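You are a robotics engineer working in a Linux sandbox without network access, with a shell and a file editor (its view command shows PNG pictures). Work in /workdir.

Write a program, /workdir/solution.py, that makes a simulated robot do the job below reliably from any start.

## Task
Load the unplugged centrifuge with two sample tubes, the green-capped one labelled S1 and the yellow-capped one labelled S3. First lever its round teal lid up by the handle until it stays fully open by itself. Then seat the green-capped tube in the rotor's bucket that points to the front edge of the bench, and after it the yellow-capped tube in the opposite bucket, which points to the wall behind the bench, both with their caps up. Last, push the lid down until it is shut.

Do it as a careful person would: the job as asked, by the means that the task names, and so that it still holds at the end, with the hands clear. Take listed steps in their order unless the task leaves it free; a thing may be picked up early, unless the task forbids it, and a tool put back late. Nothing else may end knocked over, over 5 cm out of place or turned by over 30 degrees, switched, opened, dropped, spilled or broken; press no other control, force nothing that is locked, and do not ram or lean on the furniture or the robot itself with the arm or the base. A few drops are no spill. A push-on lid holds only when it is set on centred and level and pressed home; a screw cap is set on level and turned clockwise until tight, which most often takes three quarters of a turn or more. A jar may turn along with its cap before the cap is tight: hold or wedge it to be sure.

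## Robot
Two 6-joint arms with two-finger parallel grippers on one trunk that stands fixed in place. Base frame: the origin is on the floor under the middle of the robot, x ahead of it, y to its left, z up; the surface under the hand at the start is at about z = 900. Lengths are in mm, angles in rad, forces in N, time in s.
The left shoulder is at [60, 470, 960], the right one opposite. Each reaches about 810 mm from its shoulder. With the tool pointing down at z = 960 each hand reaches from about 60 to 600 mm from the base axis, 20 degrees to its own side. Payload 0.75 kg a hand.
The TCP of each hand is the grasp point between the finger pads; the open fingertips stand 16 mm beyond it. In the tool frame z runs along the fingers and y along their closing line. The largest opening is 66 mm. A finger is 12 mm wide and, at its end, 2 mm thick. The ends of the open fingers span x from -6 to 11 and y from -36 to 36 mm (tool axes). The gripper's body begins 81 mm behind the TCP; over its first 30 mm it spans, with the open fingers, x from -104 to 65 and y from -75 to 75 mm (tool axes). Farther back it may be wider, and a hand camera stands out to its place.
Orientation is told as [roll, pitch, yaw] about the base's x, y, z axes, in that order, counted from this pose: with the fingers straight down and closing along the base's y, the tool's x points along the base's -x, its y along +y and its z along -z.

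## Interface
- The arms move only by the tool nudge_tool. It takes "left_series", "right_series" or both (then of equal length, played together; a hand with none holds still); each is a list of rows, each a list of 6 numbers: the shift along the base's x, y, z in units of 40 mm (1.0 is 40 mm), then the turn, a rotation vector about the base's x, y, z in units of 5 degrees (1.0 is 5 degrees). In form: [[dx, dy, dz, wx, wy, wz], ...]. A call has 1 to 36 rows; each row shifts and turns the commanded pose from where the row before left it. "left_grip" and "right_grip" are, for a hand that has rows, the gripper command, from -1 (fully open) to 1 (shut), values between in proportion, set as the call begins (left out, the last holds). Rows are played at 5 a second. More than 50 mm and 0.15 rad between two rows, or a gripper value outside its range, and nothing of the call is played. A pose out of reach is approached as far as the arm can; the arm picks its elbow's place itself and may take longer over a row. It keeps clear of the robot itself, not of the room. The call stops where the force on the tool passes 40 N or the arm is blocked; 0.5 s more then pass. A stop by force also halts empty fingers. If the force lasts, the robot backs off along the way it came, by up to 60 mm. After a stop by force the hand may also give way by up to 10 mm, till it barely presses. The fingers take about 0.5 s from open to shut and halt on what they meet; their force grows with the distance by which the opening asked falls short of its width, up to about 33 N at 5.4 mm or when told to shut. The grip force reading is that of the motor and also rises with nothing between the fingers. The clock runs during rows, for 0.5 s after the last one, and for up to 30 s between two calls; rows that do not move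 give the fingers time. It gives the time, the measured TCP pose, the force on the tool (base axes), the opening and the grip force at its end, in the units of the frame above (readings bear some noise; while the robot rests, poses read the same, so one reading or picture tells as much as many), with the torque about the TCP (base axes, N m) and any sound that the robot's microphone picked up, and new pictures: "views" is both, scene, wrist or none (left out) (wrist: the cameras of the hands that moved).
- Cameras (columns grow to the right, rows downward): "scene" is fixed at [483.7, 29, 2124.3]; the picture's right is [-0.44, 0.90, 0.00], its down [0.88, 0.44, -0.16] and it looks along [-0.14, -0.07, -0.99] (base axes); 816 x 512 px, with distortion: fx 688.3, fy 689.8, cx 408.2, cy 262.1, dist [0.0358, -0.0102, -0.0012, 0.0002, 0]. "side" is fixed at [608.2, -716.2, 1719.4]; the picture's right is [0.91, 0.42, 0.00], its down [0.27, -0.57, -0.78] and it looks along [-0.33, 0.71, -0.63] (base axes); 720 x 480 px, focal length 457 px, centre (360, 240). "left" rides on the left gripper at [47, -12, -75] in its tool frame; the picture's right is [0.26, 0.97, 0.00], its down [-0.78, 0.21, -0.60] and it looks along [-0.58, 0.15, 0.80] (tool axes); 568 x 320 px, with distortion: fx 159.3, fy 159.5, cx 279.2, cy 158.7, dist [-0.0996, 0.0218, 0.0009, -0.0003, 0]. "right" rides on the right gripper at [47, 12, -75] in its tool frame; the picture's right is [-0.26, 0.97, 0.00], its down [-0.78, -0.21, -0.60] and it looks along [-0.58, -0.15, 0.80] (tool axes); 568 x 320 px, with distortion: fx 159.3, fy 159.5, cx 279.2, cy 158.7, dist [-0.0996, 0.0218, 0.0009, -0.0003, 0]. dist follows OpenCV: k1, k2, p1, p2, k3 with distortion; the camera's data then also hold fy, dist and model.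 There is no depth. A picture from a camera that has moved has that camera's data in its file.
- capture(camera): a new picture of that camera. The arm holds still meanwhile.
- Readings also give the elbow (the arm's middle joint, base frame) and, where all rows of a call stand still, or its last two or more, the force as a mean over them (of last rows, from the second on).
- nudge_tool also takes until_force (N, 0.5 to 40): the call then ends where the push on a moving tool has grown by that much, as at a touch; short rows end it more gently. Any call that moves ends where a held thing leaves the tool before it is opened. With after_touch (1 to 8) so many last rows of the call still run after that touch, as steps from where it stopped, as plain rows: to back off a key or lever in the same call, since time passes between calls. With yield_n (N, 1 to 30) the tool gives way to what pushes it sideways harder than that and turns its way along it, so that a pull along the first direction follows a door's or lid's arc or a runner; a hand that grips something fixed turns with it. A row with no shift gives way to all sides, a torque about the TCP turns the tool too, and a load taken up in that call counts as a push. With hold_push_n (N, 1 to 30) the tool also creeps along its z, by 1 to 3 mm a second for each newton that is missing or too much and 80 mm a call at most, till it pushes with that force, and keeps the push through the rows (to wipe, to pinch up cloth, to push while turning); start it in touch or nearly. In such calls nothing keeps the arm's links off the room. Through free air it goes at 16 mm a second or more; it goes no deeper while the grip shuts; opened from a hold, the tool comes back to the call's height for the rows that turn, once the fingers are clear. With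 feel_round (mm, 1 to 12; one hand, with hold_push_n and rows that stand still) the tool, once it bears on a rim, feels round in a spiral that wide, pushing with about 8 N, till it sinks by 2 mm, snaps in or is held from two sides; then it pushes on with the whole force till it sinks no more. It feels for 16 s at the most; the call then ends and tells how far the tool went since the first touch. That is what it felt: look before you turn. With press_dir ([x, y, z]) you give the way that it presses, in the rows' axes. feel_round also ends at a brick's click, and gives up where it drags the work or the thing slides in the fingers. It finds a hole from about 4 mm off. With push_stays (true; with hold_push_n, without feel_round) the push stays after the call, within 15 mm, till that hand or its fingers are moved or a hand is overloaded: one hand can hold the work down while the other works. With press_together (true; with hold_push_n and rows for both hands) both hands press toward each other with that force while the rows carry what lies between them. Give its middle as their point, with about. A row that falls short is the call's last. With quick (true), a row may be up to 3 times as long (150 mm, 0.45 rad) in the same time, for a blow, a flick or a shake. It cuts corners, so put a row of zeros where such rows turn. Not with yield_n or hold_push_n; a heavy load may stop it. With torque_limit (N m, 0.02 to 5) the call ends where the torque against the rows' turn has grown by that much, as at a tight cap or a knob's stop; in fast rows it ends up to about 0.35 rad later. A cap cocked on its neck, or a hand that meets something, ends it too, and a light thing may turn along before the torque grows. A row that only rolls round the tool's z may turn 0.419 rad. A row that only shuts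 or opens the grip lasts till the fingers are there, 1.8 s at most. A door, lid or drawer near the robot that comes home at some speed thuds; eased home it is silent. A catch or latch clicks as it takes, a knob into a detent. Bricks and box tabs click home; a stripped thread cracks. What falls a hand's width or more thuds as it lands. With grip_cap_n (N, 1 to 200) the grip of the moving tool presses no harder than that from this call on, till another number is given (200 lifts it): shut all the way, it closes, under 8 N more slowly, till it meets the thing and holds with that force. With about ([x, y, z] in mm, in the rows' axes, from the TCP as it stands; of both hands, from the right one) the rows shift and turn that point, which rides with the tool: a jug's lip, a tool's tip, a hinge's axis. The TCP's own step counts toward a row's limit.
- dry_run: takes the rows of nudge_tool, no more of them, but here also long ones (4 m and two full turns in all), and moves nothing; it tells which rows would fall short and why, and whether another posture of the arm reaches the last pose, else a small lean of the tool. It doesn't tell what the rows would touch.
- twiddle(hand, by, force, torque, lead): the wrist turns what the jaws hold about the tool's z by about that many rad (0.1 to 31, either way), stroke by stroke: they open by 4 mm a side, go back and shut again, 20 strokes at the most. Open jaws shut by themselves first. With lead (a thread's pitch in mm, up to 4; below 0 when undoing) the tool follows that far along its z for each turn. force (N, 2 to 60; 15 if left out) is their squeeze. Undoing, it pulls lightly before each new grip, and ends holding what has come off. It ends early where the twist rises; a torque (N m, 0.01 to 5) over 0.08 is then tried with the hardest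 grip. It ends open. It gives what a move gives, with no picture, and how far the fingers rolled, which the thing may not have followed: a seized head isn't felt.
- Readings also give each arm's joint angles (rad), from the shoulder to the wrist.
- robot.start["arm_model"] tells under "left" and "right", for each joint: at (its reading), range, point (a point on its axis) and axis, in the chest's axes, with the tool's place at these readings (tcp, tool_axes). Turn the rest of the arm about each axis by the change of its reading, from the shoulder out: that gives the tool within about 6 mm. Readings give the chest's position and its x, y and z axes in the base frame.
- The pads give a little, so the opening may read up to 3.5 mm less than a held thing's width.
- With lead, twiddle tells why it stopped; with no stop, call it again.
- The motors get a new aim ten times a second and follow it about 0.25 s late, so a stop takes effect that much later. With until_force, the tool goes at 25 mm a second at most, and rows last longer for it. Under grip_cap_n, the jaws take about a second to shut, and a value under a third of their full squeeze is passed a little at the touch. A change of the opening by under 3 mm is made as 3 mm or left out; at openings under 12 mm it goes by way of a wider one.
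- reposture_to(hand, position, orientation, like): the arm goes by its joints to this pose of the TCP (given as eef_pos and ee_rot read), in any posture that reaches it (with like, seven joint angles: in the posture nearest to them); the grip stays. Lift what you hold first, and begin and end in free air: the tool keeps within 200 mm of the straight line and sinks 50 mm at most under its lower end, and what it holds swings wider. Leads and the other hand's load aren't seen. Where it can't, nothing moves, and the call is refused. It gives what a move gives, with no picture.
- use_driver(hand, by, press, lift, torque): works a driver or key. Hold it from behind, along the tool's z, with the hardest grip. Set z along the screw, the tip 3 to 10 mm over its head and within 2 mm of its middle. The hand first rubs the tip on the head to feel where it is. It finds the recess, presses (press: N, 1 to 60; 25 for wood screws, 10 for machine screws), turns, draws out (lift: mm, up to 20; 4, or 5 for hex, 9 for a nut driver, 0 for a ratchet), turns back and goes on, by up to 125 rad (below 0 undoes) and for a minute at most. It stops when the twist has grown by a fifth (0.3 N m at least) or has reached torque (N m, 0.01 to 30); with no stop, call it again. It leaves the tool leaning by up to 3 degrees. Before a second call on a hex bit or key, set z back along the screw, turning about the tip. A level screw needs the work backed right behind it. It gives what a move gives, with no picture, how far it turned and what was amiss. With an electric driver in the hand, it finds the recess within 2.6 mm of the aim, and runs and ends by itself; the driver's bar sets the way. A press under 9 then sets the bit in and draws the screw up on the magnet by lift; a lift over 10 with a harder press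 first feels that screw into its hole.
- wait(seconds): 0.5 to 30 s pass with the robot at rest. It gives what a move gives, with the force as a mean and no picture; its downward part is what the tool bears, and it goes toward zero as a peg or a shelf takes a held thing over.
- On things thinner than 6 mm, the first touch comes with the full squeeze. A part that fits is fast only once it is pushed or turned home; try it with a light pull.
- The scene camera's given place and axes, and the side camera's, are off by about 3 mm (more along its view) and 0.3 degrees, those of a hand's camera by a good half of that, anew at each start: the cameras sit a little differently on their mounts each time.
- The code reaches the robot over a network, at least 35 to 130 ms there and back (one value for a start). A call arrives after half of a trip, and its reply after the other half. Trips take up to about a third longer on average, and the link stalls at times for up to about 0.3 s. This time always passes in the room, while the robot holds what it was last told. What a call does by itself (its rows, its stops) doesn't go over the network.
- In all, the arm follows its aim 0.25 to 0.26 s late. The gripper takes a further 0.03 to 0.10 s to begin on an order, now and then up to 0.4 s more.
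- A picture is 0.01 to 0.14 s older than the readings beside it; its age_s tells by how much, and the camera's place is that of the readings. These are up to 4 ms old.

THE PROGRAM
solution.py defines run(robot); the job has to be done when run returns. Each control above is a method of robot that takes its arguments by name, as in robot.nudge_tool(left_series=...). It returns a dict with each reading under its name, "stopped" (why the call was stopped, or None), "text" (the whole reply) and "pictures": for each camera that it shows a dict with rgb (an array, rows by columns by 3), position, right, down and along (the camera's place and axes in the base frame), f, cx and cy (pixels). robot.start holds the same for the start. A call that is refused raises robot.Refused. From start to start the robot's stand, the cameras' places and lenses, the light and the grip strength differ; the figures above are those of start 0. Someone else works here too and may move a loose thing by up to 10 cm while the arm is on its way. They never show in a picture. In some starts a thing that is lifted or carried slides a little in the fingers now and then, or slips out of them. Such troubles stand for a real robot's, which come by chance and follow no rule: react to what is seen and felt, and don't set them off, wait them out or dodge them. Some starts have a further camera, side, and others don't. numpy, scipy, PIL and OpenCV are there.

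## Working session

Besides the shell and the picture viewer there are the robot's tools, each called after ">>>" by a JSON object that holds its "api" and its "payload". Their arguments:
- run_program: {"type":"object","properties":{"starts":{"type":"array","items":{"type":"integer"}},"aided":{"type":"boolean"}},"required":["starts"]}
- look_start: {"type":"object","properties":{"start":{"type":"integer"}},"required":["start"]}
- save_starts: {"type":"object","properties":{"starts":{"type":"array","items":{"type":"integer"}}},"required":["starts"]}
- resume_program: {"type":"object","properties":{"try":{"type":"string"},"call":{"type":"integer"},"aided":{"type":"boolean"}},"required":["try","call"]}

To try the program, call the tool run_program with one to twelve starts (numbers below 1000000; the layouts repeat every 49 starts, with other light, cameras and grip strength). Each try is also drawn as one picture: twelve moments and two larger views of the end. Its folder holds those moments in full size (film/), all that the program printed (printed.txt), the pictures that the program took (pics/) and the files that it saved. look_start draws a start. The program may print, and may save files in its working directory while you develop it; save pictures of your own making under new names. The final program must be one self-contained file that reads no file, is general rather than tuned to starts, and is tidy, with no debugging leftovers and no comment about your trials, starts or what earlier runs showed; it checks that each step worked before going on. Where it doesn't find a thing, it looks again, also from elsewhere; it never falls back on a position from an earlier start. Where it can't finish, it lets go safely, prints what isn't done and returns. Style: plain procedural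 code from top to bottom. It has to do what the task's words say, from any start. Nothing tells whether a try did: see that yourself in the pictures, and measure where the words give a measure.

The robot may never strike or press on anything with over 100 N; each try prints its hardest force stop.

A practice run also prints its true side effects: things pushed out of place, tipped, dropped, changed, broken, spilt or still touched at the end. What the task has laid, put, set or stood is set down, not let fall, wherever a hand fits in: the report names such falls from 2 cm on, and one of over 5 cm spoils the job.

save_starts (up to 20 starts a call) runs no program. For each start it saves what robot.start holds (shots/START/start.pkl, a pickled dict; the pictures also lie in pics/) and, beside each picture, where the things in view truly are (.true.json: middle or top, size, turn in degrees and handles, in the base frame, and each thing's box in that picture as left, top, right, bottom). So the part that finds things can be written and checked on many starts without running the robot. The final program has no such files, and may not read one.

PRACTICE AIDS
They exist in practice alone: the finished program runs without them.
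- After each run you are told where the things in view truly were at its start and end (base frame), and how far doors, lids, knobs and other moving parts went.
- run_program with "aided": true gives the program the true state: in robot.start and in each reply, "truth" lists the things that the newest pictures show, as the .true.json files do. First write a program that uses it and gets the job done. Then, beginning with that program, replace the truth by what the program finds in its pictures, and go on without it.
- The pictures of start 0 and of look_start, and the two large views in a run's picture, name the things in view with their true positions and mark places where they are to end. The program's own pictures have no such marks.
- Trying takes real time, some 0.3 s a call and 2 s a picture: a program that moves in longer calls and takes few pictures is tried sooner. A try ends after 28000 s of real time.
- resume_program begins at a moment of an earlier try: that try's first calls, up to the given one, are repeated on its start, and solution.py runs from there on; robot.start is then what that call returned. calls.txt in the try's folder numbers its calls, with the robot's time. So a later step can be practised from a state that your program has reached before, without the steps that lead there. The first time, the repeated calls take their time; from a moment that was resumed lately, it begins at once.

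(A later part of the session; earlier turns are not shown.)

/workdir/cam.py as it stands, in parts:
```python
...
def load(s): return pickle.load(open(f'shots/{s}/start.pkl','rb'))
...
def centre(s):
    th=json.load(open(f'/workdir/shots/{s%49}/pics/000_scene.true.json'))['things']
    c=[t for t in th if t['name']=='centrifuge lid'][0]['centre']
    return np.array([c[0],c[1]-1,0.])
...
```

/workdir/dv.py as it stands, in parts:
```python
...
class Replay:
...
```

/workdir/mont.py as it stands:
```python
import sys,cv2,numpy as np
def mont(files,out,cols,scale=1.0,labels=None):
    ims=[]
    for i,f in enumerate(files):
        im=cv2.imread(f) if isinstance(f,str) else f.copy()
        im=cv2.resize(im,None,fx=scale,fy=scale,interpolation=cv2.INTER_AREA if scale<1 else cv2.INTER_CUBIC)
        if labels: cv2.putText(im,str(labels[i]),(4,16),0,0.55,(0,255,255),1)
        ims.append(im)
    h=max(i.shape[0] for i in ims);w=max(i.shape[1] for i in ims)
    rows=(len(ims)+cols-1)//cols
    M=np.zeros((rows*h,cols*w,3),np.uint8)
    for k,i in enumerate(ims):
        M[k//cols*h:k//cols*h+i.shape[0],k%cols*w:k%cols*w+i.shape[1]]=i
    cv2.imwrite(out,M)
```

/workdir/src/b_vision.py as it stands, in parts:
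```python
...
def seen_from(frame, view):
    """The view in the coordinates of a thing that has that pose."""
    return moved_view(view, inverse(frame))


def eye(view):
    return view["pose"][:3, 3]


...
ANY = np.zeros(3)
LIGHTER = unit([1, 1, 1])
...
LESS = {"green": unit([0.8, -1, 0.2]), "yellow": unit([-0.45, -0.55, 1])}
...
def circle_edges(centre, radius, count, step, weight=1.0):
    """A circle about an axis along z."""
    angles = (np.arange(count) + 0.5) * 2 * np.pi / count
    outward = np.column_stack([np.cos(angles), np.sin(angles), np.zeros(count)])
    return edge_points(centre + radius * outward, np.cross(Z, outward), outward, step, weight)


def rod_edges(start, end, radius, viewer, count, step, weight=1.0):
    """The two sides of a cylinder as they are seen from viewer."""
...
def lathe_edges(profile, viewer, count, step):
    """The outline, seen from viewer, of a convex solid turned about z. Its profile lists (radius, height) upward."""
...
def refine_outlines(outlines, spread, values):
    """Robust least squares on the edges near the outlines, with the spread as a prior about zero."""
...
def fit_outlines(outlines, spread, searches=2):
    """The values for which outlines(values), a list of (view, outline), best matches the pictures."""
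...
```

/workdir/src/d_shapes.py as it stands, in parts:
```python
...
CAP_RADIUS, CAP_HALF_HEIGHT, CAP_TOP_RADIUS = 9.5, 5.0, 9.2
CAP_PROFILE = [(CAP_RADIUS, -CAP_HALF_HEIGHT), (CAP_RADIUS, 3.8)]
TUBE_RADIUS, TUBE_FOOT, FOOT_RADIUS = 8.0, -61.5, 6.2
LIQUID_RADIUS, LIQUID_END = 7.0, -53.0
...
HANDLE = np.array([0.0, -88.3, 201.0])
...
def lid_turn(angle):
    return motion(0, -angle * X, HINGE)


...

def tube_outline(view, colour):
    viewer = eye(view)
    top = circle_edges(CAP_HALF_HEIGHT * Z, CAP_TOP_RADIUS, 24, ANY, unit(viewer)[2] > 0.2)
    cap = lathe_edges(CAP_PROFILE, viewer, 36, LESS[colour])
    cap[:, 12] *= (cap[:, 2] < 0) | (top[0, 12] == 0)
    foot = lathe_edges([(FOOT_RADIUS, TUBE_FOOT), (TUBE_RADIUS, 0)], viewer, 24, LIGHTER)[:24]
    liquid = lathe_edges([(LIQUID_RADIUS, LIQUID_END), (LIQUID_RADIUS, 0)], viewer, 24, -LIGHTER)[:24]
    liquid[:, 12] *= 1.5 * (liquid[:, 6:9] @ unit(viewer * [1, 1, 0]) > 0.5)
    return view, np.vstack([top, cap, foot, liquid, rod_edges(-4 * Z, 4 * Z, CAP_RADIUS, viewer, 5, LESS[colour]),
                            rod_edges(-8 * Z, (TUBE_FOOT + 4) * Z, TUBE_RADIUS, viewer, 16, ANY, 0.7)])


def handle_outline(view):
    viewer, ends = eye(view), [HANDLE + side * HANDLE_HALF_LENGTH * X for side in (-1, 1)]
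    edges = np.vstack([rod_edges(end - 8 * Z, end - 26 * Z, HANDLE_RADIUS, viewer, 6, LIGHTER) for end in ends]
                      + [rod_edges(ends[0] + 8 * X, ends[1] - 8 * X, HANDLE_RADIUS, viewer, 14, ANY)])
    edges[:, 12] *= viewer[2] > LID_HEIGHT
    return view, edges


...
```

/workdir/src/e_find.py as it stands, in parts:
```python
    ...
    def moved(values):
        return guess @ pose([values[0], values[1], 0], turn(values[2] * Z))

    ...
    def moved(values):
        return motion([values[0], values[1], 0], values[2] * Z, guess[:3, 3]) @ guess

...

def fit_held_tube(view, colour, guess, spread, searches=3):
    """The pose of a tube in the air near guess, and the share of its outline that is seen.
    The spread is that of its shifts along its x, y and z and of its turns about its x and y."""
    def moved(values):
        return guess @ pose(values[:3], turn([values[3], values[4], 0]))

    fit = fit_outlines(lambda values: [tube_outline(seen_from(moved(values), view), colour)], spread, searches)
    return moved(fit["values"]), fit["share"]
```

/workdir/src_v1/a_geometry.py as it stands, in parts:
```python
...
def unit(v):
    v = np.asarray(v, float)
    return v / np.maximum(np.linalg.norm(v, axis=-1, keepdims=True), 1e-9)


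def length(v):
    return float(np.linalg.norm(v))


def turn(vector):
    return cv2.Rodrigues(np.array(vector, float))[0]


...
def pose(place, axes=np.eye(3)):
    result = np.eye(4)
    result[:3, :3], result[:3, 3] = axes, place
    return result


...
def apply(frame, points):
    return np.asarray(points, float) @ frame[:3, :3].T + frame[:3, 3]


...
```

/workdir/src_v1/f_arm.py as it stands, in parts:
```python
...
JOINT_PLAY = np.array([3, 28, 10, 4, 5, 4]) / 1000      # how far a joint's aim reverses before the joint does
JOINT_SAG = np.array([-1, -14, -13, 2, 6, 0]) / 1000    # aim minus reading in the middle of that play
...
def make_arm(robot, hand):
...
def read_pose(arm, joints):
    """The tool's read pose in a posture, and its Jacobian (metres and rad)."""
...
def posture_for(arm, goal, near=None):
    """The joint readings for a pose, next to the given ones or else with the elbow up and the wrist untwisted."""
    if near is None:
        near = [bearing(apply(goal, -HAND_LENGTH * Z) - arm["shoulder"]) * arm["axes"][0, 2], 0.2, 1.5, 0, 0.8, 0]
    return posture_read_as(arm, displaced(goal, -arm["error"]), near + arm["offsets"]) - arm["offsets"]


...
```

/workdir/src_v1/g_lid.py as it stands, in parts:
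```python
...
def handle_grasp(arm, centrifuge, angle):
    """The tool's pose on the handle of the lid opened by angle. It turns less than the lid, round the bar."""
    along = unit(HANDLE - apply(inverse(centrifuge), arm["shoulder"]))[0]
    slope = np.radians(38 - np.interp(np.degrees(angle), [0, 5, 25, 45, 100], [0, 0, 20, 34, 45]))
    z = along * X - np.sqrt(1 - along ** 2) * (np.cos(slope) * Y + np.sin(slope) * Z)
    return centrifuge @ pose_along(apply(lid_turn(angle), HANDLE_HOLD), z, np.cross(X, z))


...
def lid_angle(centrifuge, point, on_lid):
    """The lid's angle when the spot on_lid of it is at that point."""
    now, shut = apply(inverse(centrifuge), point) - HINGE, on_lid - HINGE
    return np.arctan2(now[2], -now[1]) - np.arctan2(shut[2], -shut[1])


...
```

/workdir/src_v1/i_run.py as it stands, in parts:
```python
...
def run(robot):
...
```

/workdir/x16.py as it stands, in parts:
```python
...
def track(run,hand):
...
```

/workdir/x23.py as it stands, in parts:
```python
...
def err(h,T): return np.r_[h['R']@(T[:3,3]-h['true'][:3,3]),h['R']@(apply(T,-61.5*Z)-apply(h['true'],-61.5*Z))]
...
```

```bash
cd /workdir && python - <<'E'
p='src/d_shapes.py';s=open(p).read()
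s=s.replace('TUBE_RADIUS, TUBE_FOOT, FOOT_RADIUS = 8.0, -61.5, 6.2','TUBE_RADIUS, TUBE_FOOT, FOOT_RADII = 8.0, -61.5, (6.2, 7.2)')
a=s.index('def tube_outline');b=s.index('def handle_outline')
s=s[:a]+'''def cap_edges(viewer, colour, count):
    top_seen = unit(viewer)[2] > 0.2
    rims = lathe_edges(CAP_PROFILE, viewer, count, LESS[colour])
    rims[:, 12] *= (rims[:, 2] < 0) | (not top_seen)
    return np.vstack([rims, circle_edges(CAP_HALF_HEIGHT * Z, CAP_TOP_RADIUS, 24, ANY, top_seen),
                      rod_edges(-4 * Z, 4 * Z, CAP_RADIUS, viewer, 5, LESS[colour])])


def lower_end_edges(radius, height, viewer, step):
    return lathe_edges([(radius, height), (TUBE_RADIUS, 0)], viewer, 24, step)[:24]


def tube_outline(view, colour):
    viewer = eye(view)
    return view, np.vstack([cap_edges(viewer, colour, 24), lower_end_edges(FOOT_RADII[1], TUBE_FOOT, viewer, ANY),
                            rod_edges(-8 * Z, (TUBE_FOOT + 4) * Z, TUBE_RADIUS, viewer, 16, ANY)])


def hanging_tube_outline(view, colour):
    """A tube as the hand sees it that holds its cap: the end of its liquid shows more than its foot."""
    viewer = eye(view)
    liquid = lower_end_edges(LIQUID_RADIUS, LIQUID_END, viewer, -LIGHTER)
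    liquid[:, 12] *= 1.5 * (liquid[:, 6:9] @ unit(viewer * [1, 1, 0]) > 0.5)
    return view, np.vstack([cap_edges(viewer, colour, 36), lower_end_edges(FOOT_RADII[0], TUBE_FOOT, viewer, LIGHTER),
                            liquid, rod_edges(-8 * Z, (TUBE_FOOT + 4) * Z, TUBE_RADIUS, viewer, 16, ANY, 0.7)])


'''+s[b:]
open(p,'w').write(s)
p='src/e_find.py';s=open(p).read()
s=s.replace('def fit_held_tube(view, colour, guess, spread, searches=3):','def fit_held_tube(view, outline, colour, guess, spread, searches=4):')
s=s.replace('''fit_outlines(lambda values: [tube_outline(seen_from(moved(values), view), colour)], spread, searches)''','''fit_outlines(lambda values: [outline(seen_from(moved(values), view), colour)], spread, searches)''')
open(p,'w').write(s)
E
cat > x30.py <<'E'
from x23 import F,err,H
from dv import *
from multiprocessing import Pool
def one(a):
    i,sp,se,pert=a;h,k,v=F[i];rng=np.random.default_rng(i)
    g=h['true']@pose(rng.uniform(-1,1,3)*[3,1,5]*pert,turn(rng.uniform(-1,1,3)*[.03,.35,0]*pert))
    t=time.process_time();T,sh=fit_held_tube(v,hanging_tube_outline,h['colour'],g,sp,se)
    return np.r_[err(h,T),sh,time.process_time()-t,k]
if __name__=='__main__':
  with Pool(2) as p:
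    for sp,se,pert in(([2,2,2,.06,.1],0,0),([2,1.5,4,.05,.2],4,0),([2,1.5,4,.05,.2],4,1),([2,1,3,.03,.2],4,1),([2,1,3,.03,.2],6,1)):
        E=np.array(p.map(one,[(i,sp,se,pert) for i in range(len(F))]));bad=np.hypot(E[:,3],E[:,4])>1.6
        print(sp,se,pert,'bad',bad.sum(),len(E),E[~bad,3:6].mean(0).round(2).tolist(),E[~bad,3:6].std(0).round(2).tolist(),'share',E[~bad,6].min().round(2),E[~bad,6].mean().round(2),'t',E[:,7].mean().round(2))
        for i in np.nonzero(bad)[0]: print('    ',i,F[i][0]['run'],F[i][0]['colour'],E[i].round(2).tolist())
E
OMP_NUM_THREADS=1 python x30.py
```

```text
[2, 2, 2, 0.06, 0.1] 0 0 bad 1 115 [0.03, -0.23, -0.19] [0.49, 0.41, 0.27] share 0.5 0.65 t 0.03
     66 019_start3 green [-0.05, 0.72, -0.2, 0.29, 2.02, -0.18, 0.45, 0.03, 3.0]
[2, 1.5, 4, 0.05, 0.2] 4 0 bad 1 115 [0.03, -0.22, -0.19] [0.48, 0.41, 0.27] share 0.49 0.65 t 0.57
     66 019_start3 green [-3.19, 1.36, 1.12, -7.06, 0.93, 1.34, 0.51, 0.58, 3.0]
[2, 1.5, 4, 0.05, 0.2] 4 1 bad 63 115 [-0.02, -0.27, -0.22] [0.52, 0.46, 0.31] share 0.56 0.65 t 0.6
     2 018_start0 green [1.39, 0.26, 3.93, -3.71, 0.62, 4.2, 0.38, 0.56, 2.0]
     3 018_start0 green [-3.69, 0.25, 1.14, -5.86, 0.54, 1.2, 0.49, 0.42, 3.0]
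     6 018_start0 yellow [2.03, -0.19, -2.7, -8.53, 1.23, -1.38, 0.45, 0.59, 2.0]
     7 018_start0 yellow [-3.04, 0.57, 1.07, -6.54, 0.91, 1.3, 0.5, 0.6, 3.0]
     8 018_start1 green [-3.4, 4.07, -0.86, -25.52, 14.16, 4.78, 0.36, 0.59, 0.0]
     9 018_start1 green [1.06, -1.21, -2.15, -7.74, 0.99, -1.27, 0.44, 0.62, 1.0]
     10 018_start1 green [0.96, -0.27, -2.03, -7.88, 1.44, -1.17, 0.55, 0.47, 2.0]
     11 018_start1 green [-3.48, 1.03, 1.27, -5.83, 2.26, 1.39, 0.55, 0.57, 3.0]
     15 018_start1 yellow [1.14, -0.07, -1.77, -15.28, 3.73, 1.19, 0.48, 0.58, 3.0]
     16 019_start10 green [1.01, -0.35, -5.2, -6.86, 1.12, -3.59, 0.4, 0.57, 1.0]
     18 019_start10 green [-0.31, 1.64, -1.65, -10.72, 4.07, 0.76, 0.32, 0.39, 3.0]
     20 019_start11 green [0.56, -0.11, -3.21, 2.35, -1.47, -3.21, 0.45, 0.62, 1.0]
     21 019_start11 green [0.41, 0.53, -1.76, -8.62, 0.81, -0.93, 0.5, 0.62, 2.0]
     22 019_start11 green [-1.87, 0.53, 0.41, -4.29, 0.33, 0.5, 0.55, 0.61, 3.0]
     26 019_start11 yellow [0.01, -0.21, -2.39, -14.23, 1.18, -0.09, 0.47, 0.52, 3.0]
     27 019_start13 green [-0.91, -0.1, 0.23, -0.94, 1.72, 0.25, 0.37, 0.62, 0.0]
     28 019_start13 green [6.61, -1.65, -3.26, 19.58, -7.43, -1.96, 0.32, 0.6, 1.0]
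     29 019_start13 green [-6.75, 2.59, 2.71, -10.29, 3.07, 2.91, 0.46, 0.61, 2.0]
     30 019_start13 green [-3.34, 1.25, 1.09, -4.66, 0.79, 1.15, 0.54, 0.6, 3.0]
     33 019_start13 yellow [1.69, -0.09, 4.43, -3.58, 1.16, 4.79, 0.34, 0.61, 2.0]
     34 019_start13 yellow [-2.91, 0.28, 1.12, -6.25, 1.32, 1.29, 0.49, 0.61, 3.0]
     36 019_start19 green [-4.82, 2.19, 2.3, -9.98, 2.41, 2.6, 0.38, 0.63, 1.0]
     37 019_start19 green [2.38, 0.8, -3.58, -11.24, 4.25, -1.76, 0.46, 0.62, 2.0]
     38 019_start19 green [-3.78, -0.43, 0.9, -9.18, 2.21, 1.26, 0.45, 0.55, 3.0]
     41 019_start19 yellow [1.69, -1.05, -1.0, -18.88, 5.94, 3.57, 0.43, 0.6, 2.0]
     42 019_start19 yellow [2.59, -0.28, 1.45, 20.53, -4.04, 3.71, 0.37, 0.63, 3.0]
     46 019_start2 green [2.61, -0.38, -3.54, -13.77, 1.29, -1.38, 0.41, 0.58, 3.0]
     49 019_start2 yellow [-1.78, -1.54, -1.05, -13.74, 4.18, 0.79, 0.52, 0.59, 2.0]
     50 019_start2 yellow [1.13, 0.2, -1.71, 2.32, -0.57, -1.73, 0.49, 0.59, 3.0]
     53 019_start20 green [-5.84, 1.6, 2.55, -9.83, 2.71, 2.76, 0.45, 0.52, 2.0]
     54 019_start20 green [-6.15, 2.68, 2.68, -9.57, 1.83, 2.84, 0.49, 0.41, 3.0]
     57 019_start20 yellow [-0.85, -1.64, -1.5, -15.78, 4.88, 2.71, 0.48, 0.62, 2.0]
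     58 019_start20 yellow [-1.7, 1.66, -0.87, -15.31, 5.22, 2.55, 0.46, 0.62, 3.0]
     61 019_start20 yellow [2.02, -0.64, -2.03, -15.74, 3.44, 1.74, 0.56, 0.54, 2.0]
     62 019_start20 yellow [-0.86, 0.41, -0.3, -4.18, 0.3, -0.04, 0.51, 0.47, 3.0]
     64 019_start3 green [4.26, 0.01, -4.31, -7.86, 1.13, -2.77, 0.42, 0.61, 1.0]
     65 019_start3 green [-4.94, 1.0, 1.74, -10.17, 1.67, 2.11, 0.38, 0.61, 2.0]
     66 019_start3 green [-1.21, 0.81, -0.21, -6.3, 0.73, 0.13, 0.45, 0.61, 3.0]
     69 019_start3 yellow [1.02, -0.25, -2.17, -8.61, 1.91, -1.08, 0.51, 0.64, 2.0]
     70 019_start3 yellow [0.89, 0.12, -2.16, -8.39, 1.05, -1.18, 0.52, 0.64, 3.0]
     73 019_start3 yellow [1.23, -0.39, -2.48, -9.16, 1.69, -1.14, 0.46, 0.61, 2.0]
     74 019_start3 yellow [1.24, 0.06, -2.0, -6.14, 0.35, -1.27, 0.44, 0.61, 3.0]
     75 019_start36 green [-0.67, -0.92, 0.07, -1.03, 1.44, 0.1, 0.51, 0.62, 0.0]
     76 019_start36 green [4.63, 0.23, -1.5, 19.25, -6.32, 0.64, 0.4, 0.51, 1.0]
     77 019_start36 green [2.02, 0.34, -1.05, 4.64, -2.36, -0.92, 0.42, 0.54, 2.0]
     78 019_start36 green [-3.51, 0.24, 1.0, -7.67, 0.67, 1.15, 0.5, 0.61, 3.0]
     81 019_start36 yellow [-0.5, -0.69, -1.27, -15.82, 2.73, 1.25, 0.46, 0.6, 2.0]
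     85 019_start4 green [-2.6, 2.2, -2.18, -27.6, 7.62, 3.61, 0.46, 0.62, 2.0]
     86 019_start4 green [1.52, -0.07, -0.79, 2.76, -1.11, -0.77, 0.39, 0.64, 3.0]
     89 019_start4 yellow [-0.64, 0.06, 5.1, -4.5, 1.01, 5.31, 0.41, 0.51, 2.0]
     90 019_start4 yellow [-2.9, 0.51, 0.72, -6.95, 0.92, 0.94, 0.51, 0.47, 3.0]
     94 019_start7 green [-2.69, 0.67, 0.73, -4.67, 0.96, 0.79, 0.61, 0.64, 3.0]
     97 019_start7 yellow [1.95, -0.22, -2.36, -8.2, 1.68, -1.52, 0.51, 0.48, 2.0]
     98 019_start7 yellow [2.66, 0.2, -2.85, -8.06, 0.91, -1.94, 0.53, 0.63, 3.0]
     100 019_start8 green [1.72, -0.88, -2.46, -8.37, 0.78, -1.51, 0.42, 0.62, 1.0]
     101 019_start8 green [-0.17, -0.37, -1.27, -8.77, 1.84, -0.55, 0.49, 0.66, 2.0]
     102 019_start8 green [-3.74, 2.07, 1.92, -10.67, 1.78, 2.38, 0.51, 0.66, 3.0]
     105 019_start8 yellow [1.65, -0.21, -2.4, 3.56, -0.01, -2.47, 0.53, 0.6, 2.0]
     106 019_start8 yellow [1.78, -1.48, -2.04, -16.23, 3.63, 1.96, 0.44, 0.66, 3.0]
     109 019_start9 green [0.49, 0.82, 4.17, -3.76, 1.32, 4.38, 0.48, 0.67, 2.0]
     110 019_start9 green [-2.06, 0.61, 0.46, -5.91, 2.35, 0.65, 0.49, 0.67, 3.0]
     113 019_start9 yellow [-5.15, 0.59, 1.87, -10.22, 2.01, 2.16, 0.49, 0.65, 2.0]
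     114 019_start9 yellow [1.19, -0.34, -2.36, -8.45, 1.76, -1.42, 0.52, 0.62, 3.0]
[2, 1, 3, 0.03, 0.2] 4 1 bad 61 115 [0.01, -0.26, -0.23] [0.51, 0.44, 0.3] share 0.56 0.65 t 0.58
     2 018_start0 green [-0.93, 0.62, 4.19, -3.58, 0.57, 4.28, 0.39, 0.61, 2.0]
     3 018_start0 green [-3.71, 0.34, 1.16, -5.87, 0.54, 1.22, 0.49, 0.61, 3.0]
     6 018_start0 yellow [1.43, -0.36, -2.35, -8.64, 1.53, -1.12, 0.44, 0.62, 2.0]
     7 018_start0 yellow [-2.91, 0.68, 0.99, -6.51, 0.64, 1.22, 0.5, 0.62, 3.0]
     8 018_start1 green [-0.53, 0.26, -2.81, -20.28, 7.61, 1.44, 0.33, 0.6, 0.0]
     9 018_start1 green [0.83, -1.17, -2.0, -7.8, 1.05, -1.15, 0.44, 0.63, 1.0]
     10 018_start1 green [0.65, -0.24, -1.84, -7.94, 1.52, -1.01, 0.55, 0.63, 2.0]
     11 018_start1 green [-3.81, 1.66, 1.44, -5.86, 2.19, 1.53, 0.53, 0.62, 3.0]
     15 018_start1 yellow [2.07, 0.6, -2.05, -4.44, 0.59, -1.51, 0.4, 0.59, 3.0]
     16 019_start10 green [0.78, -0.36, -5.16, -6.74, 1.13, -3.64, 0.4, 0.62, 1.0]
     18 019_start10 green [0.95, 0.62, -2.58, -10.61, 4.19, 0.3, 0.33, 0.59, 3.0]
     20 019_start11 green [0.57, -0.14, -3.24, 2.38, -1.46, -3.24, 0.45, 0.56, 1.0]
     21 019_start11 green [-0.16, 0.53, -1.38, -8.65, 1.26, -0.63, 0.5, 0.52, 2.0]
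     22 019_start11 green [-1.72, 0.37, 0.33, -4.09, 0.46, 0.42, 0.54, 0.61, 3.0]
     25 019_start11 yellow [0.92, -1.21, -1.67, -17.0, 4.88, 2.18, 0.51, 0.61, 2.0]
     26 019_start11 yellow [1.2, -1.76, -1.88, -16.95, 4.58, 2.08, 0.47, 0.6, 3.0]
     27 019_start13 green [0.41, -0.29, -0.77, -2.23, 2.46, -0.59, 0.31, 0.59, 0.0]
     28 019_start13 green [3.06, -0.69, 1.17, 17.89, -6.42, 2.84, 0.25, 0.46, 1.0]
     29 019_start13 green [-6.65, 2.55, 2.67, -10.31, 3.07, 2.88, 0.45, 0.61, 2.0]
     30 019_start13 green [-3.43, 1.23, 1.11, -4.62, 0.83, 1.16, 0.55, 0.6, 3.0]
     33 019_start13 yellow [-5.22, 1.35, 2.39, -10.88, 2.62, 2.79, 0.44, 0.6, 2.0]
     34 019_start13 yellow [-2.87, 0.54, 1.04, -6.13, 1.01, 1.2, 0.54, 0.58, 3.0]
     36 019_start19 green [-4.54, 1.87, 2.23, -9.82, 2.59, 2.54, 0.38, 0.57, 1.0]
     37 019_start19 green [3.4, -0.16, -7.57, 6.85, -0.52, -7.52, 0.39, 0.58, 2.0]
     38 019_start19 green [-3.16, -0.25, 0.55, -9.07, 2.13, 0.96, 0.44, 0.58, 3.0]
     41 019_start19 yellow [1.67, -1.01, -1.01, -18.81, 5.95, 3.51, 0.43, 0.49, 2.0]
     42 019_start19 yellow [2.16, -0.11, 1.56, 20.24, -4.04, 3.87, 0.37, 0.53, 3.0]
     46 019_start2 green [2.34, -1.06, -3.59, -13.51, 1.81, -1.54, 0.4, 0.58, 3.0]
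     49 019_start2 yellow [-1.45, -1.26, -1.09, -13.77, 4.15, 0.8, 0.5, 0.54, 2.0]
     50 019_start2 yellow [3.12, -1.35, -1.67, -11.82, 3.91, 0.9, 0.52, 0.54, 3.0]
     53 019_start20 green [-5.73, 1.5, 2.48, -9.82, 2.75, 2.7, 0.44, 0.57, 2.0]
     54 019_start20 green [-5.75, 1.56, 2.39, -9.44, 2.06, 2.56, 0.48, 0.57, 3.0]
     58 019_start20 yellow [-1.78, 1.66, -0.84, -15.23, 5.23, 2.53, 0.46, 0.62, 3.0]
     61 019_start20 yellow [2.0, -0.77, -2.05, -15.71, 3.48, 1.72, 0.57, 0.59, 2.0]
     62 019_start20 yellow [-0.87, 0.42, -0.3, -4.16, 0.28, -0.04, 0.51, 0.58, 3.0]
     64 019_start3 green [3.84, -0.27, -4.01, -7.98, 1.17, -2.53, 0.41, 0.46, 1.0]
     65 019_start3 green [-4.02, 0.93, 1.16, -9.9, 1.92, 1.61, 0.37, 0.61, 2.0]
     66 019_start3 green [0.96, 0.18, -1.73, -5.52, 0.69, -1.22, 0.45, 0.61, 3.0]
     69 019_start3 yellow [0.76, -0.26, -2.02, -8.64, 1.91, -0.98, 0.5, 0.59, 2.0]
     70 019_start3 yellow [0.78, -0.0, -2.1, -8.4, 1.22, -1.12, 0.51, 0.57, 3.0]
     73 019_start3 yellow [0.94, -0.46, -2.26, -9.24, 1.79, -0.96, 0.47, 0.6, 2.0]
     74 019_start3 yellow [0.95, 0.05, -1.82, -6.2, 0.47, -1.13, 0.46, 0.59, 3.0]
     75 019_start36 green [-1.42, -0.57, 0.41, -2.43, 1.46, 0.43, 0.5, 0.6, 0.0]
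     76 019_start36 green [2.74, 0.56, -0.41, 18.24, -5.89, 1.93, 0.37, 0.6, 1.0]
     77 019_start36 green [1.85, 0.29, -0.98, 4.65, -2.14, -0.85, 0.42, 0.59, 2.0]
     78 019_start36 green [-3.48, 0.43, 1.13, -6.32, 2.04, 1.21, 0.51, 0.46, 3.0]
     85 019_start4 green [-3.34, 2.06, -1.67, -27.54, 7.75, 3.77, 0.46, 0.57, 2.0]
     86 019_start4 green [-4.76, 0.49, 1.48, -9.67, 1.78, 1.73, 0.53, 0.59, 3.0]
     89 019_start4 yellow [0.84, 0.02, -2.13, -8.76, 1.64, -1.16, 0.43, 0.59, 2.0]
     90 019_start4 yellow [-2.36, 0.41, 0.45, -6.53, 1.19, 0.68, 0.5, 0.58, 3.0]
     94 019_start7 green [-2.68, 0.71, 0.73, -4.69, 0.91, 0.79, 0.6, 0.62, 3.0]
     98 019_start7 yellow [0.46, 0.16, -0.99, -5.57, 0.87, -0.72, 0.57, 0.62, 3.0]
     100 019_start8 green [1.6, -0.8, -2.35, -8.38, 0.75, -1.43, 0.43, 0.57, 1.0]
     101 019_start8 green [-0.1, -0.43, -1.3, -8.78, 1.92, -0.57, 0.48, 0.64, 2.0]
     102 019_start8 green [-4.35, 2.12, 2.11, -10.67, 1.91, 2.5, 0.5, 0.64, 3.0]
     105 019_start8 yellow [0.59, 0.06, -1.14, 2.03, 0.37, -1.2, 0.53, 0.58, 2.0]
     106 019_start8 yellow [1.59, -1.56, -1.98, -16.75, 3.46, 2.14, 0.45, 0.57, 3.0]
     109 019_start9 green [0.62, 0.71, 4.12, -3.72, 1.32, 4.34, 0.47, 0.62, 2.0]
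     110 019_start9 green [1.61, -0.04, -2.4, -8.34, 2.8, -1.38, 0.55, 0.62, 3.0]
     113 019_start9 yellow [-0.07, -0.0, -1.51, -8.87, 1.77, -0.73, 0.49, 0.62, 2.0]
     114 019_start9 yellow [0.97, -0.34, -2.25, -8.45, 1.86, -1.34, 0.53, 0.5, 3.0]
[2, 1, 3, 0.03, 0.2] 6 1 bad 59 115 [-0.01, -0.27, -0.23] [0.51, 0.44, 0.3] share 0.56 0.65 t 0.92
     2 018_start0 green [-0.93, 0.62, 4.19, -3.58, 0.57, 4.28, 0.39, 0.87, 2.0]
     3 018_start0 green [-3.71, 0.34, 1.16, -5.87, 0.54, 1.22, 0.49, 0.86, 3.0]
     6 018_start0 yellow [1.4, -0.24, -2.36, -8.65, 1.39, -1.13, 0.45, 0.79, 2.0]
     7 018_start0 yellow [-2.91, 0.68, 0.99, -6.51, 0.64, 1.22, 0.5, 0.9, 3.0]
     8 018_start1 green [-1.1, 0.92, -2.44, -20.89, 7.81, 1.76, 0.33, 0.9, 0.0]
     9 018_start1 green [0.83, -1.17, -2.0, -7.8, 1.05, -1.15, 0.44, 0.91, 1.0]
     10 018_start1 green [0.65, -0.24, -1.84, -7.94, 1.52, -1.01, 0.55, 0.76, 2.0]
     11 018_start1 green [-3.81, 1.66, 1.44, -5.86, 2.19, 1.53, 0.53, 0.82, 3.0]
     15 018_start1 yellow [2.07, 0.6, -2.05, -4.44, 0.59, -1.51, 0.4, 0.89, 3.0]
     16 019_start10 green [0.78, -0.36, -5.16, -6.74, 1.13, -3.64, 0.4, 0.87, 1.0]
     18 019_start10 green [0.95, 0.62, -2.58, -10.61, 4.19, 0.3, 0.33, 0.85, 3.0]
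     20 019_start11 green [0.57, -0.14, -3.24, 2.38, -1.46, -3.24, 0.45, 0.68, 1.0]
     21 019_start11 green [0.12, 0.54, -1.57, -8.68, 0.91, -0.78, 0.5, 0.9, 2.0]
     22 019_start11 green [-1.72, 0.37, 0.33, -4.09, 0.46, 0.42, 0.54, 0.9, 3.0]
     26 019_start11 yellow [1.2, -1.76, -1.88, -16.95, 4.58, 2.08, 0.47, 0.84, 3.0]
     27 019_start13 green [-0.84, -0.15, 0.14, -1.44, 1.8, 0.18, 0.35, 1.0, 0.0]
     28 019_start13 green [3.06, -0.69, 1.17, 17.89, -6.42, 2.84, 0.25, 1.0, 1.0]
     29 019_start13 green [-6.63, 2.59, 2.7, -10.34, 3.06, 2.92, 0.46, 1.02, 2.0]
     30 019_start13 green [-3.43, 1.23, 1.11, -4.62, 0.83, 1.16, 0.55, 0.97, 3.0]
     33 019_start13 yellow [-5.22, 1.35, 2.39, -10.88, 2.62, 2.79, 0.44, 0.97, 2.0]
     34 019_start13 yellow [-2.87, 0.54, 1.04, -6.13, 1.01, 1.2, 0.54, 0.84, 3.0]
     36 019_start19 green [-4.54, 1.87, 2.23, -9.82, 2.59, 2.54, 0.38, 0.99, 1.0]
     37 019_start19 green [3.4, -0.16, -7.57, 6.85, -0.52, -7.52, 0.39, 1.03, 2.0]
     38 019_start19 green [-3.16, -0.25, 0.55, -9.07, 2.13, 0.96, 0.44, 1.01, 3.0]
     41 019_start19 yellow [1.67, -1.01, -1.01, -18.81, 5.95, 3.51, 0.43, 0.93, 2.0]
     42 019_start19 yellow [1.96, -0.19, 1.68, 20.08, -3.96, 4.0, 0.37, 0.96, 3.0]
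     46 019_start2 green [2.45, -0.95, -3.6, -13.56, 1.73, -1.51, 0.46, 1.0, 3.0]
     49 019_start2 yellow [-1.45, -1.26, -1.09, -13.77, 4.15, 0.8, 0.5, 0.76, 2.0]
     50 019_start2 yellow [3.12, -1.35, -1.67, -11.82, 3.91, 0.9, 0.52, 0.98, 3.0]
     53 019_start20 green [-5.72, 1.53, 2.48, -9.8, 2.75, 2.69, 0.45, 0.98, 2.0]
     54 019_start20 green [-5.78, 2.07, 2.49, -9.51, 1.99, 2.67, 0.49, 0.76, 3.0]
     58 019_start20 yellow [-1.78, 1.66, -0.84, -15.23, 5.23, 2.53, 0.46, 0.87, 3.0]
     61 019_start20 yellow [2.0, -0.77, -2.05, -15.71, 3.48, 1.72, 0.57, 0.89, 2.0]
     62 019_start20 yellow [-0.87, 0.42, -0.3, -4.16, 0.28, -0.04, 0.51, 0.88, 3.0]
     64 019_start3 green [3.84, -0.27, -4.01, -7.98, 1.17, -2.53, 0.41, 0.79, 1.0]
     65 019_start3 green [-4.02, 0.93, 1.16, -9.9, 1.92, 1.61, 0.37, 0.96, 2.0]
     66 019_start3 green [0.96, 0.18, -1.73, -5.52, 0.69, -1.22, 0.45, 0.98, 3.0]
     69 019_start3 yellow [0.76, -0.26, -2.02, -8.64, 1.91, -0.98, 0.5, 0.84, 2.0]
     70 019_start3 yellow [0.78, -0.0, -2.1, -8.4, 1.22, -1.12, 0.51, 0.97, 3.0]
     73 019_start3 yellow [0.94, -0.46, -2.26, -9.24, 1.79, -0.96, 0.47, 0.99, 2.0]
     74 019_start3 yellow [0.95, 0.05, -1.82, -6.2, 0.47, -1.13, 0.46, 0.96, 3.0]
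     75 019_start36 green [-1.55, -0.53, 0.46, -2.66, 1.53, 0.49, 0.5, 0.87, 0.0]
     76 019_start36 green [2.74, 0.56, -0.41, 18.24, -5.89, 1.93, 0.37, 0.94, 1.0]
     78 019_start36 green [-3.48, 0.43, 1.13, -6.32, 2.04, 1.21, 0.51, 0.79, 3.0]
     85 019_start4 green [-3.34, 2.06, -1.67, -27.54, 7.75, 3.77, 0.46, 0.94, 2.0]
     86 019_start4 green [-4.76, 0.49, 1.48, -9.67, 1.78, 1.73, 0.53, 0.97, 3.0]
     89 019_start4 yellow [0.84, 0.02, -2.13, -8.76, 1.64, -1.16, 0.43, 0.96, 2.0]
     90 019_start4 yellow [-2.36, 0.41, 0.45, -6.53, 1.19, 0.68, 0.5, 0.95, 3.0]
     94 019_start7 green [-2.68, 0.72, 0.74, -4.69, 0.9, 0.79, 0.6, 0.98, 3.0]
     98 019_start7 yellow [1.07, 0.06, -1.38, -5.34, 0.83, -1.06, 0.56, 0.99, 3.0]
     100 019_start8 green [1.6, -0.8, -2.35, -8.38, 0.75, -1.43, 0.43, 1.01, 1.0]
     101 019_start8 green [-0.1, -0.43, -1.3, -8.78, 1.92, -0.57, 0.48, 1.02, 2.0]
     102 019_start8 green [-4.35, 2.12, 2.11, -10.67, 1.91, 2.5, 0.5, 0.94, 3.0]
     105 019_start8 yellow [0.59, 0.06, -1.14, 2.03, 0.37, -1.2, 0.53, 0.93, 2.0]
     106 019_start8 yellow [1.59, -1.56, -1.98, -16.75, 3.46, 2.14, 0.45, 0.95, 3.0]
     109 019_start9 green [0.62, 0.71, 4.12, -3.72, 1.32, 4.34, 0.47, 1.01, 2.0]
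     110 019_start9 green [1.61, -0.04, -2.4, -8.34, 2.8, -1.38, 0.55, 0.94, 3.0]
     113 019_start9 yellow [-0.07, -0.0, -1.51, -8.87, 1.77, -0.73, 0.49, 1.02, 2.0]
     114 019_start9 yellow [0.97, -0.31, -2.23, -8.47, 1.87, -1.33, 0.53, 0.98, 3.0]
```

```bash
cd /workdir && cat > x30.py <<'E'
from x23 import F,err,H
from dv import *
from multiprocessing import Pool
def fit_hanging(view,colour,guess,n,zs,se):
    def moved(values): return guess @ pose(values[:3], turn([values[3], values[4], 0]))
    def cap(values):
        v=seen_from(guess@pose(values),view);return [(v,cap_edges(eye(v),colour,72))]
    ol=lambda values:[hanging_tube_outline(seen_from(moved(values),view),colour)]
    sp=np.array([3,1.5,4,.04,.25])
    sh=fit_outlines(cap,sp[:3],se)['values'] if se else np.zeros(3)
    fits=[refine_outlines(ol,sp,np.zeros(5))]+[refine_outlines(ol,sp,np.r_[sh+z*Z,0,p]) for p in np.linspace(-.45,.45,n) for z in zs]
    f=max(fits,key=lambda f:f['score'])
    for _ in range(2): f=max([f]+[refine_outlines(ol,sp,f['values']+np.r_[0,0,0,0,p]) for p in(-.12,-.06,0,.06,.12)],key=lambda f:f['score'])
    return moved(f['values']),f['share']
def one(a):
    i,args,pert=a;h,k,v=F[i];rng=np.random.default_rng(i)
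    g=h['true']@pose(rng.uniform(-1,1,3)*[3,1,5]*pert,turn(rng.uniform(-1,1,3)*[.03,.35,0]*pert))
    t=time.process_time();T,sh=fit_hanging(v,h['colour'],g,*args)
    return np.r_[err(h,T),sh,time.process_time()-t,k]
if __name__=='__main__':
  with Pool(2) as p:
    for args,pert in(((13,[0],2),1),((13,[-3,0,3],0),1),((13,[0],2),0)):
        E=np.array(p.map(one,[(i,args,pert) for i in range(len(F))]));bad=np.hypot(E[:,3],E[:,4])>1.6
        print(args,pert,'bad',bad.sum(),len(E),E[~bad,3:6].mean(0).round(2).tolist(),E[~bad,3:6].std(0).round(2).tolist(),'share',E[~bad,6].min().round(2),E[~bad,6].mean().round(2),'t',E[:,7].mean().round(2))
        for i in np.nonzero(bad)[0][:6]: print('    ',i,F[i][0]['run'],F[i][0]['colour'],E[i].round(1).tolist())
E
OMP_NUM_THREADS=1 python x30.py
```

```text
(13, [0], 2) 1 bad 2 115 [0.04, -0.22, -0.2] [0.49, 0.41, 0.29] share 0.51 0.65 t 0.84
     26 019_start11 yellow [0.0, -0.4, -8.5, -2.5, -0.5, -8.3, 0.4, 0.9, 3.0]
     66 019_start3 green [4.2, -0.3, -2.0, 6.1, -0.0, -2.1, 0.4, 0.8, 3.0]
(13, [-3, 0, 3], 0) 1 bad 3 115 [0.04, -0.22, -0.21] [0.49, 0.4, 0.29] share 0.51 0.65 t 1.45
     4 018_start0 yellow [1.4, -0.0, 6.3, -5.9, 0.6, 7.0, 0.4, 1.4, 0.0]
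     38 019_start19 green [-3.7, 0.6, 1.3, -7.0, 1.2, 1.4, 0.5, 1.2, 3.0]
     66 019_start3 green [3.1, -0.1, -3.1, -4.9, 0.5, -2.4, 0.5, 1.4, 3.0]
(13, [0], 2) 0 bad 1 115 [0.03, -0.21, -0.19] [0.48, 0.4, 0.28] share 0.51 0.65 t 0.93
     66 019_start3 green [-3.5, 1.6, 1.3, -7.1, 0.9, 1.5, 0.5, 0.8, 3.0]
```

```bash
cd /workdir && cat > x31.py <<'E'
from x16 import *
import re
np.set_printoptions(precision=0,suppress=True,linewidth=200,sign=' ')
D=pickle.load(open('track.pkl','rb'));D['020_start20']=track('020_start20','left')
for run in('020_start20','018_start0','018_start1','019_start4','019_start2'):
    T=D[run];R=Replay(run);arm=make_arm(R,'left');body=pose(centre(int(run.split('start')[1]))+900*Z)
    for e in T:
        rep=R.log[e['n']][3];e['tau']=-read_pose(arm,e['Q'])[1].T@np.r_[rep['left_wrist_force'],rep['left_wrist_torque']]
    K=np.array([np.polyfit([(e['A']-e['raw'])[j] for e in T],[e['tau'][j] for e in T],1)[0] for j in range(6)]);print(run,K)
    K=np.array([250,130,250,10,10,10])
    for e in T:
        if 5<e['gap']<11:
            P,J=read_pose(arm,e['Q']);a=lid_angle(body,P[:3,3],HANDLE)
            dq=(posture_for(arm,handle_grasp(arm,body,a+.01),e['Q'])-posture_for(arm,handle_grasp(arm,body,a),e['Q']))/(.01*.2266)
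            t=unit(apply(lid_turn(a+.01),HANDLE)-apply(lid_turn(a),HANDLE))
            d=e['A']-e['raw']-JOINT_SAG-np.sign(dq)*JOINT_PLAY/2
            print(e['n'],'lid %.0f'%np.degrees(a),d*1e3,'f %.1f'%((K*d)@dq),'dq',dq.round(1).tolist(),'per N',(J[:3].T@t/K*1e3).round(1).tolist(),'|F| %.0f'%length(e['F']),R.log[e['n']][3]['stopped'] is not None)
E
python x31.py
```

```text
020_start20 [ 87.  69. -36.  -1.  69.   0.]
50 lid 0 [ -7.  21.  19.  23. -29. -33.] f -12.0 dq [-0.3, -0.5, -2.4, 1.7, 2.7, -2.0] per N [-0.4, -5.3, -1.8, -4.1, -14.3, -0.0] |F| 26 False
51 lid 1 [ -7. -15.  -1.  21.  -8. -35.] f 2.7 dq [-0.3, -0.5, -2.4, 1.7, 2.7, -1.9] per N [-0.4, -5.3, -1.8, -4.1, -14.3, -0.0] |F| 15 False
52 lid 1 [-10. -35.  12.  21. -16. -23.] f -3.6 dq [-0.3, -0.5, -2.4, 1.7, 2.7, -1.9] per N [-0.4, -5.3, -1.8, -3.8, -14.6, -0.0] |F| 36 False
53 lid 1 [ 3. 29. 16. -4. -9.  1.] f -11.7 dq [-0.3, -0.5, -2.3, 1.7, 2.7, -1.9] per N [-0.4, -5.3, -1.8, -3.6, -14.7, -0.0] |F| 18 True
54 lid 5 [ 2. 28. 16. -3. -8.  2.] f -7.4 dq [-0.5, -1.2, -0.7, 1.9, 0.6, -1.1] per N [-0.5, -5.3, -1.8, -3.0, -14.9, -0.0] |F| 16 True
55 lid 8 [ 1. 30.  7. -3. -5. -4.] f -4.9 dq [-0.9, -2.4, 2.6, 2.8, -3.6, 0.2] per N [-0.6, -5.2, -1.8, -3.0, -14.7, -0.0] |F| 15 True
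56 lid 15 [-10. -43.  32. -16. -34.  13.] f 38.2 dq [-1.0, -2.3, 2.7, 3.9, -3.7, -0.9] per N [-0.8, -5.1, -1.7, -2.0, -15.1, -0.0] |F| 38 False
57 lid 19 [-12. -42.  33.  18. -34. -16.] f 41.6 dq [-1.1, -2.3, 2.8, 4.8, -3.7, -1.8] per N [-0.9, -5.0, -1.6, -1.6, -15.3, -0.0] |F| 38 False
58 lid 23 [-14. -44.  40.  40. -38. -42.] f 50.2 dq [-1.2, -2.3, 2.8, 6.2, -3.7, -3.2] per N [-1.0, -4.9, -1.6, -1.3, -15.3, -0.0] |F| 35 False
59 lid 28 [-12. -31.  27.  43. -19. -45.] f 30.4 dq [-1.2, -2.0, 2.0, 7.0, -1.9, -4.9] per N [-1.2, -4.7, -1.5, -0.9, -15.5, -0.0] |F| 36 False
60 lid 31 [-13. -34.  34.  74. -26. -73.] f 41.9 dq [-1.3, -2.0, 2.1, 8.6, -1.8, -6.5] per N [-1.2, -4.6, -1.4, -0.6, -15.6, -0.0] |F| 30 False
018_start0 [-39. 115. 292.  -1.  36.   0.]
9 lid -0 [ -6.  22.  15.  32. -25. -37.] f -8.6 dq [-0.2, -0.9, -2.0, 2.1, 2.6, -2.4] per N [-0.3, -4.9, -1.8, -4.0, -13.1, -0.0] |F| 16 False
10 lid 32 [ -16.  -21.   18.  159.   -3. -166.] f 59.9 dq [-1.3, -2.1, 1.9, 13.4, -1.5, -11.6] per N [-1.0, -4.3, -1.4, -0.5, -14.7, -0.0] |F| 32 False
11 lid 68 [-17. -10.  19.  53.  15. -61.] f 24.6 dq [-2.7, -1.8, 1.6, 2.3, 2.7, -1.6] per N [-1.4, -2.1, -0.4, 1.0, -12.1, 0.0] |F| 23 False
12 lid 97 [-12.  -2.   7.  23.  16. -24.] f 15.9 dq [-3.6, -0.6, 2.0, 1.8, 3.8, -1.5] per N [-1.4, 0.5, 0.6, -2.0, -12.1, 0.0] |F| 19 False
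14 lid 98 [-15.  -5.   8.  21.  19. -20.] f 19.3 dq [-3.6, -0.5, 2.0, 1.8, 3.9, -1.5] per N [-1.4, 0.6, 0.6, -2.1, -12.1, 0.0] |F| 20 False
16 lid 98 [ -5.   5.  -2.   7.  20. -13.] f 4.2 dq [-3.6, -0.5, 2.0, 1.8, 3.9, -1.5] per N [-1.4, 0.6, 0.6, -2.2, -12.3, 0.0] |F| 11 False
018_start1 [ 61. 141. 192.  -4.   8.  -1.]
13 lid 31 [-18. -32.  20.  64. -14. -72.] f 32.0 dq [-1.3, -1.7, 1.5, 9.4, -1.1, -7.0] per N [-1.4, -4.4, -1.4, -0.8, -16.0, -0.0] |F| 34 False
14 lid 71 [-18. -11.  32.  52.   6. -58.] f 27.9 dq [-2.4, -1.2, 1.5, 3.4, 2.2, -2.6] per N [-2.1, -1.4, -0.3, -0.6, -14.9, -0.0] |F| 23 False
15 lid 101 [  3.   5.  25.   9.  12. -17.] f 7.5 dq [-2.5, -0.1, 1.4, 1.0, 2.7, -1.4] per N [-1.9, 1.5, 0.7, -3.2, -14.6, -0.0] |F| 20 False
17 lid 103 [ -2.  23.  29.   9.  17. -22.] f 12.6 dq [-2.5, -0.0, 1.4, 1.0, 2.7, -1.5] per N [-1.9, 1.6, 0.8, -3.4, -14.6, -0.0] |F| 18 False
19 lid 104 [ -2.   4.  29.  10.  18. -23.] f 12.6 dq [-2.5, 0.0, 1.4, 1.0, 2.7, -1.5] per N [-1.9, 1.7, 0.8, -3.6, -14.6, -0.0] |F| 15 False
21 lid 104 [-1. -1.  1. -1.  5.  1.] f 0.8 dq [-2.5, 0.0, 1.4, 1.0, 2.7, -1.5] per N [-1.9, 1.7, 0.8, -3.6, -14.6, -0.0] |F| 6 False
019_start4 [ 33. 117. 271.  -1. -13.  -0.]
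13 lid 29 [ -12.  -26.    3.  111.    3. -113.] f 47.7 dq [-1.8, -1.8, 0.8, 16.9, 0.3, -14.9] per N [-0.9, -3.8, -1.4, 0.8, -14.5, -0.0] |F| 19 False
14 lid 66 [-16. -12.  13.  34.  15. -34.] f 19.7 dq [-3.7, -1.1, 0.6, 1.3, 3.6, -0.3] per N [-1.4, -1.5, -0.4, 1.7, -13.2, -0.0] |F| 19 False
15 lid 95 [-12.  -3.  12.  19.  18. -23.] f 16.9 dq [-4.0, 0.4, 1.1, 1.5, 4.1, -1.2] per N [-1.4, 1.0, 0.5, -2.8, -13.1, 0.0] |F| 9 False
17 lid 98 [-10.  -3.  14.  23.  15. -21.] f 14.6 dq [-3.9, 0.5, 1.1, 1.5, 4.0, -1.3] per N [-1.4, 1.2, 0.5, -3.5, -13.0, 0.0] |F| 9 False
19 lid 99 [-11.  -2.  15.  22.  17. -24.] f 15.8 dq [-3.8, 0.6, 1.1, 1.4, 4.0, -1.3] per N [-1.4, 1.3, 0.6, -3.8, -13.0, 0.0] |F| 9 False
21 lid 99 [ -0.   1.   0.   6.   7. -11.] f 1.0 dq [-3.8, 0.6, 1.1, 1.4, 4.0, -1.3] per N [-1.4, 1.3, 0.6, -3.9, -13.0, 0.0] |F| 10 False
019_start2 [50. 92. 31.  0. 12. -0.]
13 lid 2 [ 2. 29. 16. -4. -7.  1.] f -12.0 dq [-0.3, -0.5, -2.3, 1.6, 2.7, -1.9] per N [-0.4, -5.3, -1.8, -4.0, -14.4, -0.0] |F| 13 True
14 lid 32 [-18. -32.  25.  63. -22. -68.] f 38.1 dq [-1.3, -2.0, 2.1, 9.1, -1.8, -6.9] per N [-1.3, -4.5, -1.4, -0.7, -15.4, -0.0] |F| 20 False
15 lid 68 [-25. -21.  35.  68.  -5. -71.] f 39.6 dq [-2.3, -1.6, 1.8, 3.9, 2.1, -3.2] per N [-1.8, -1.9, -0.4, 0.3, -13.3, -0.0] |F| 20 False
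16 lid 95 [-21. -10.  32.  36.  -1. -39.] f 34.0 dq [-2.7, -0.6, 2.1, 2.5, 3.0, -2.1] per N [-1.8, 0.6, 0.5, -1.8, -13.0, 0.0] |F| 17 False
18 lid 98 [-23.  -8.  33.  37.   5. -43.] f 35.8 dq [-2.7, -0.5, 2.1, 2.4, 3.0, -2.0] per N [-1.7, 0.9, 0.6, -2.3, -13.1, 0.0] |F| 17 False
20 lid 99 [-24.  -6.  31.  29.   6. -39.] f 34.5 dq [-2.7, -0.5, 2.1, 2.3, 3.0, -2.0] per N [-1.7, 1.0, 0.6, -2.4, -13.1, 0.0] |F| 21 False
22 lid 99 [ -5.  -0.   7.  22.  13. -22.] f 8.7 dq [-2.7, -0.5, 2.1, 2.4, 3.0, -2.0] per N [-1.7, 0.9, 0.6, -2.6, -13.1, 0.0] |F| 15 False
```

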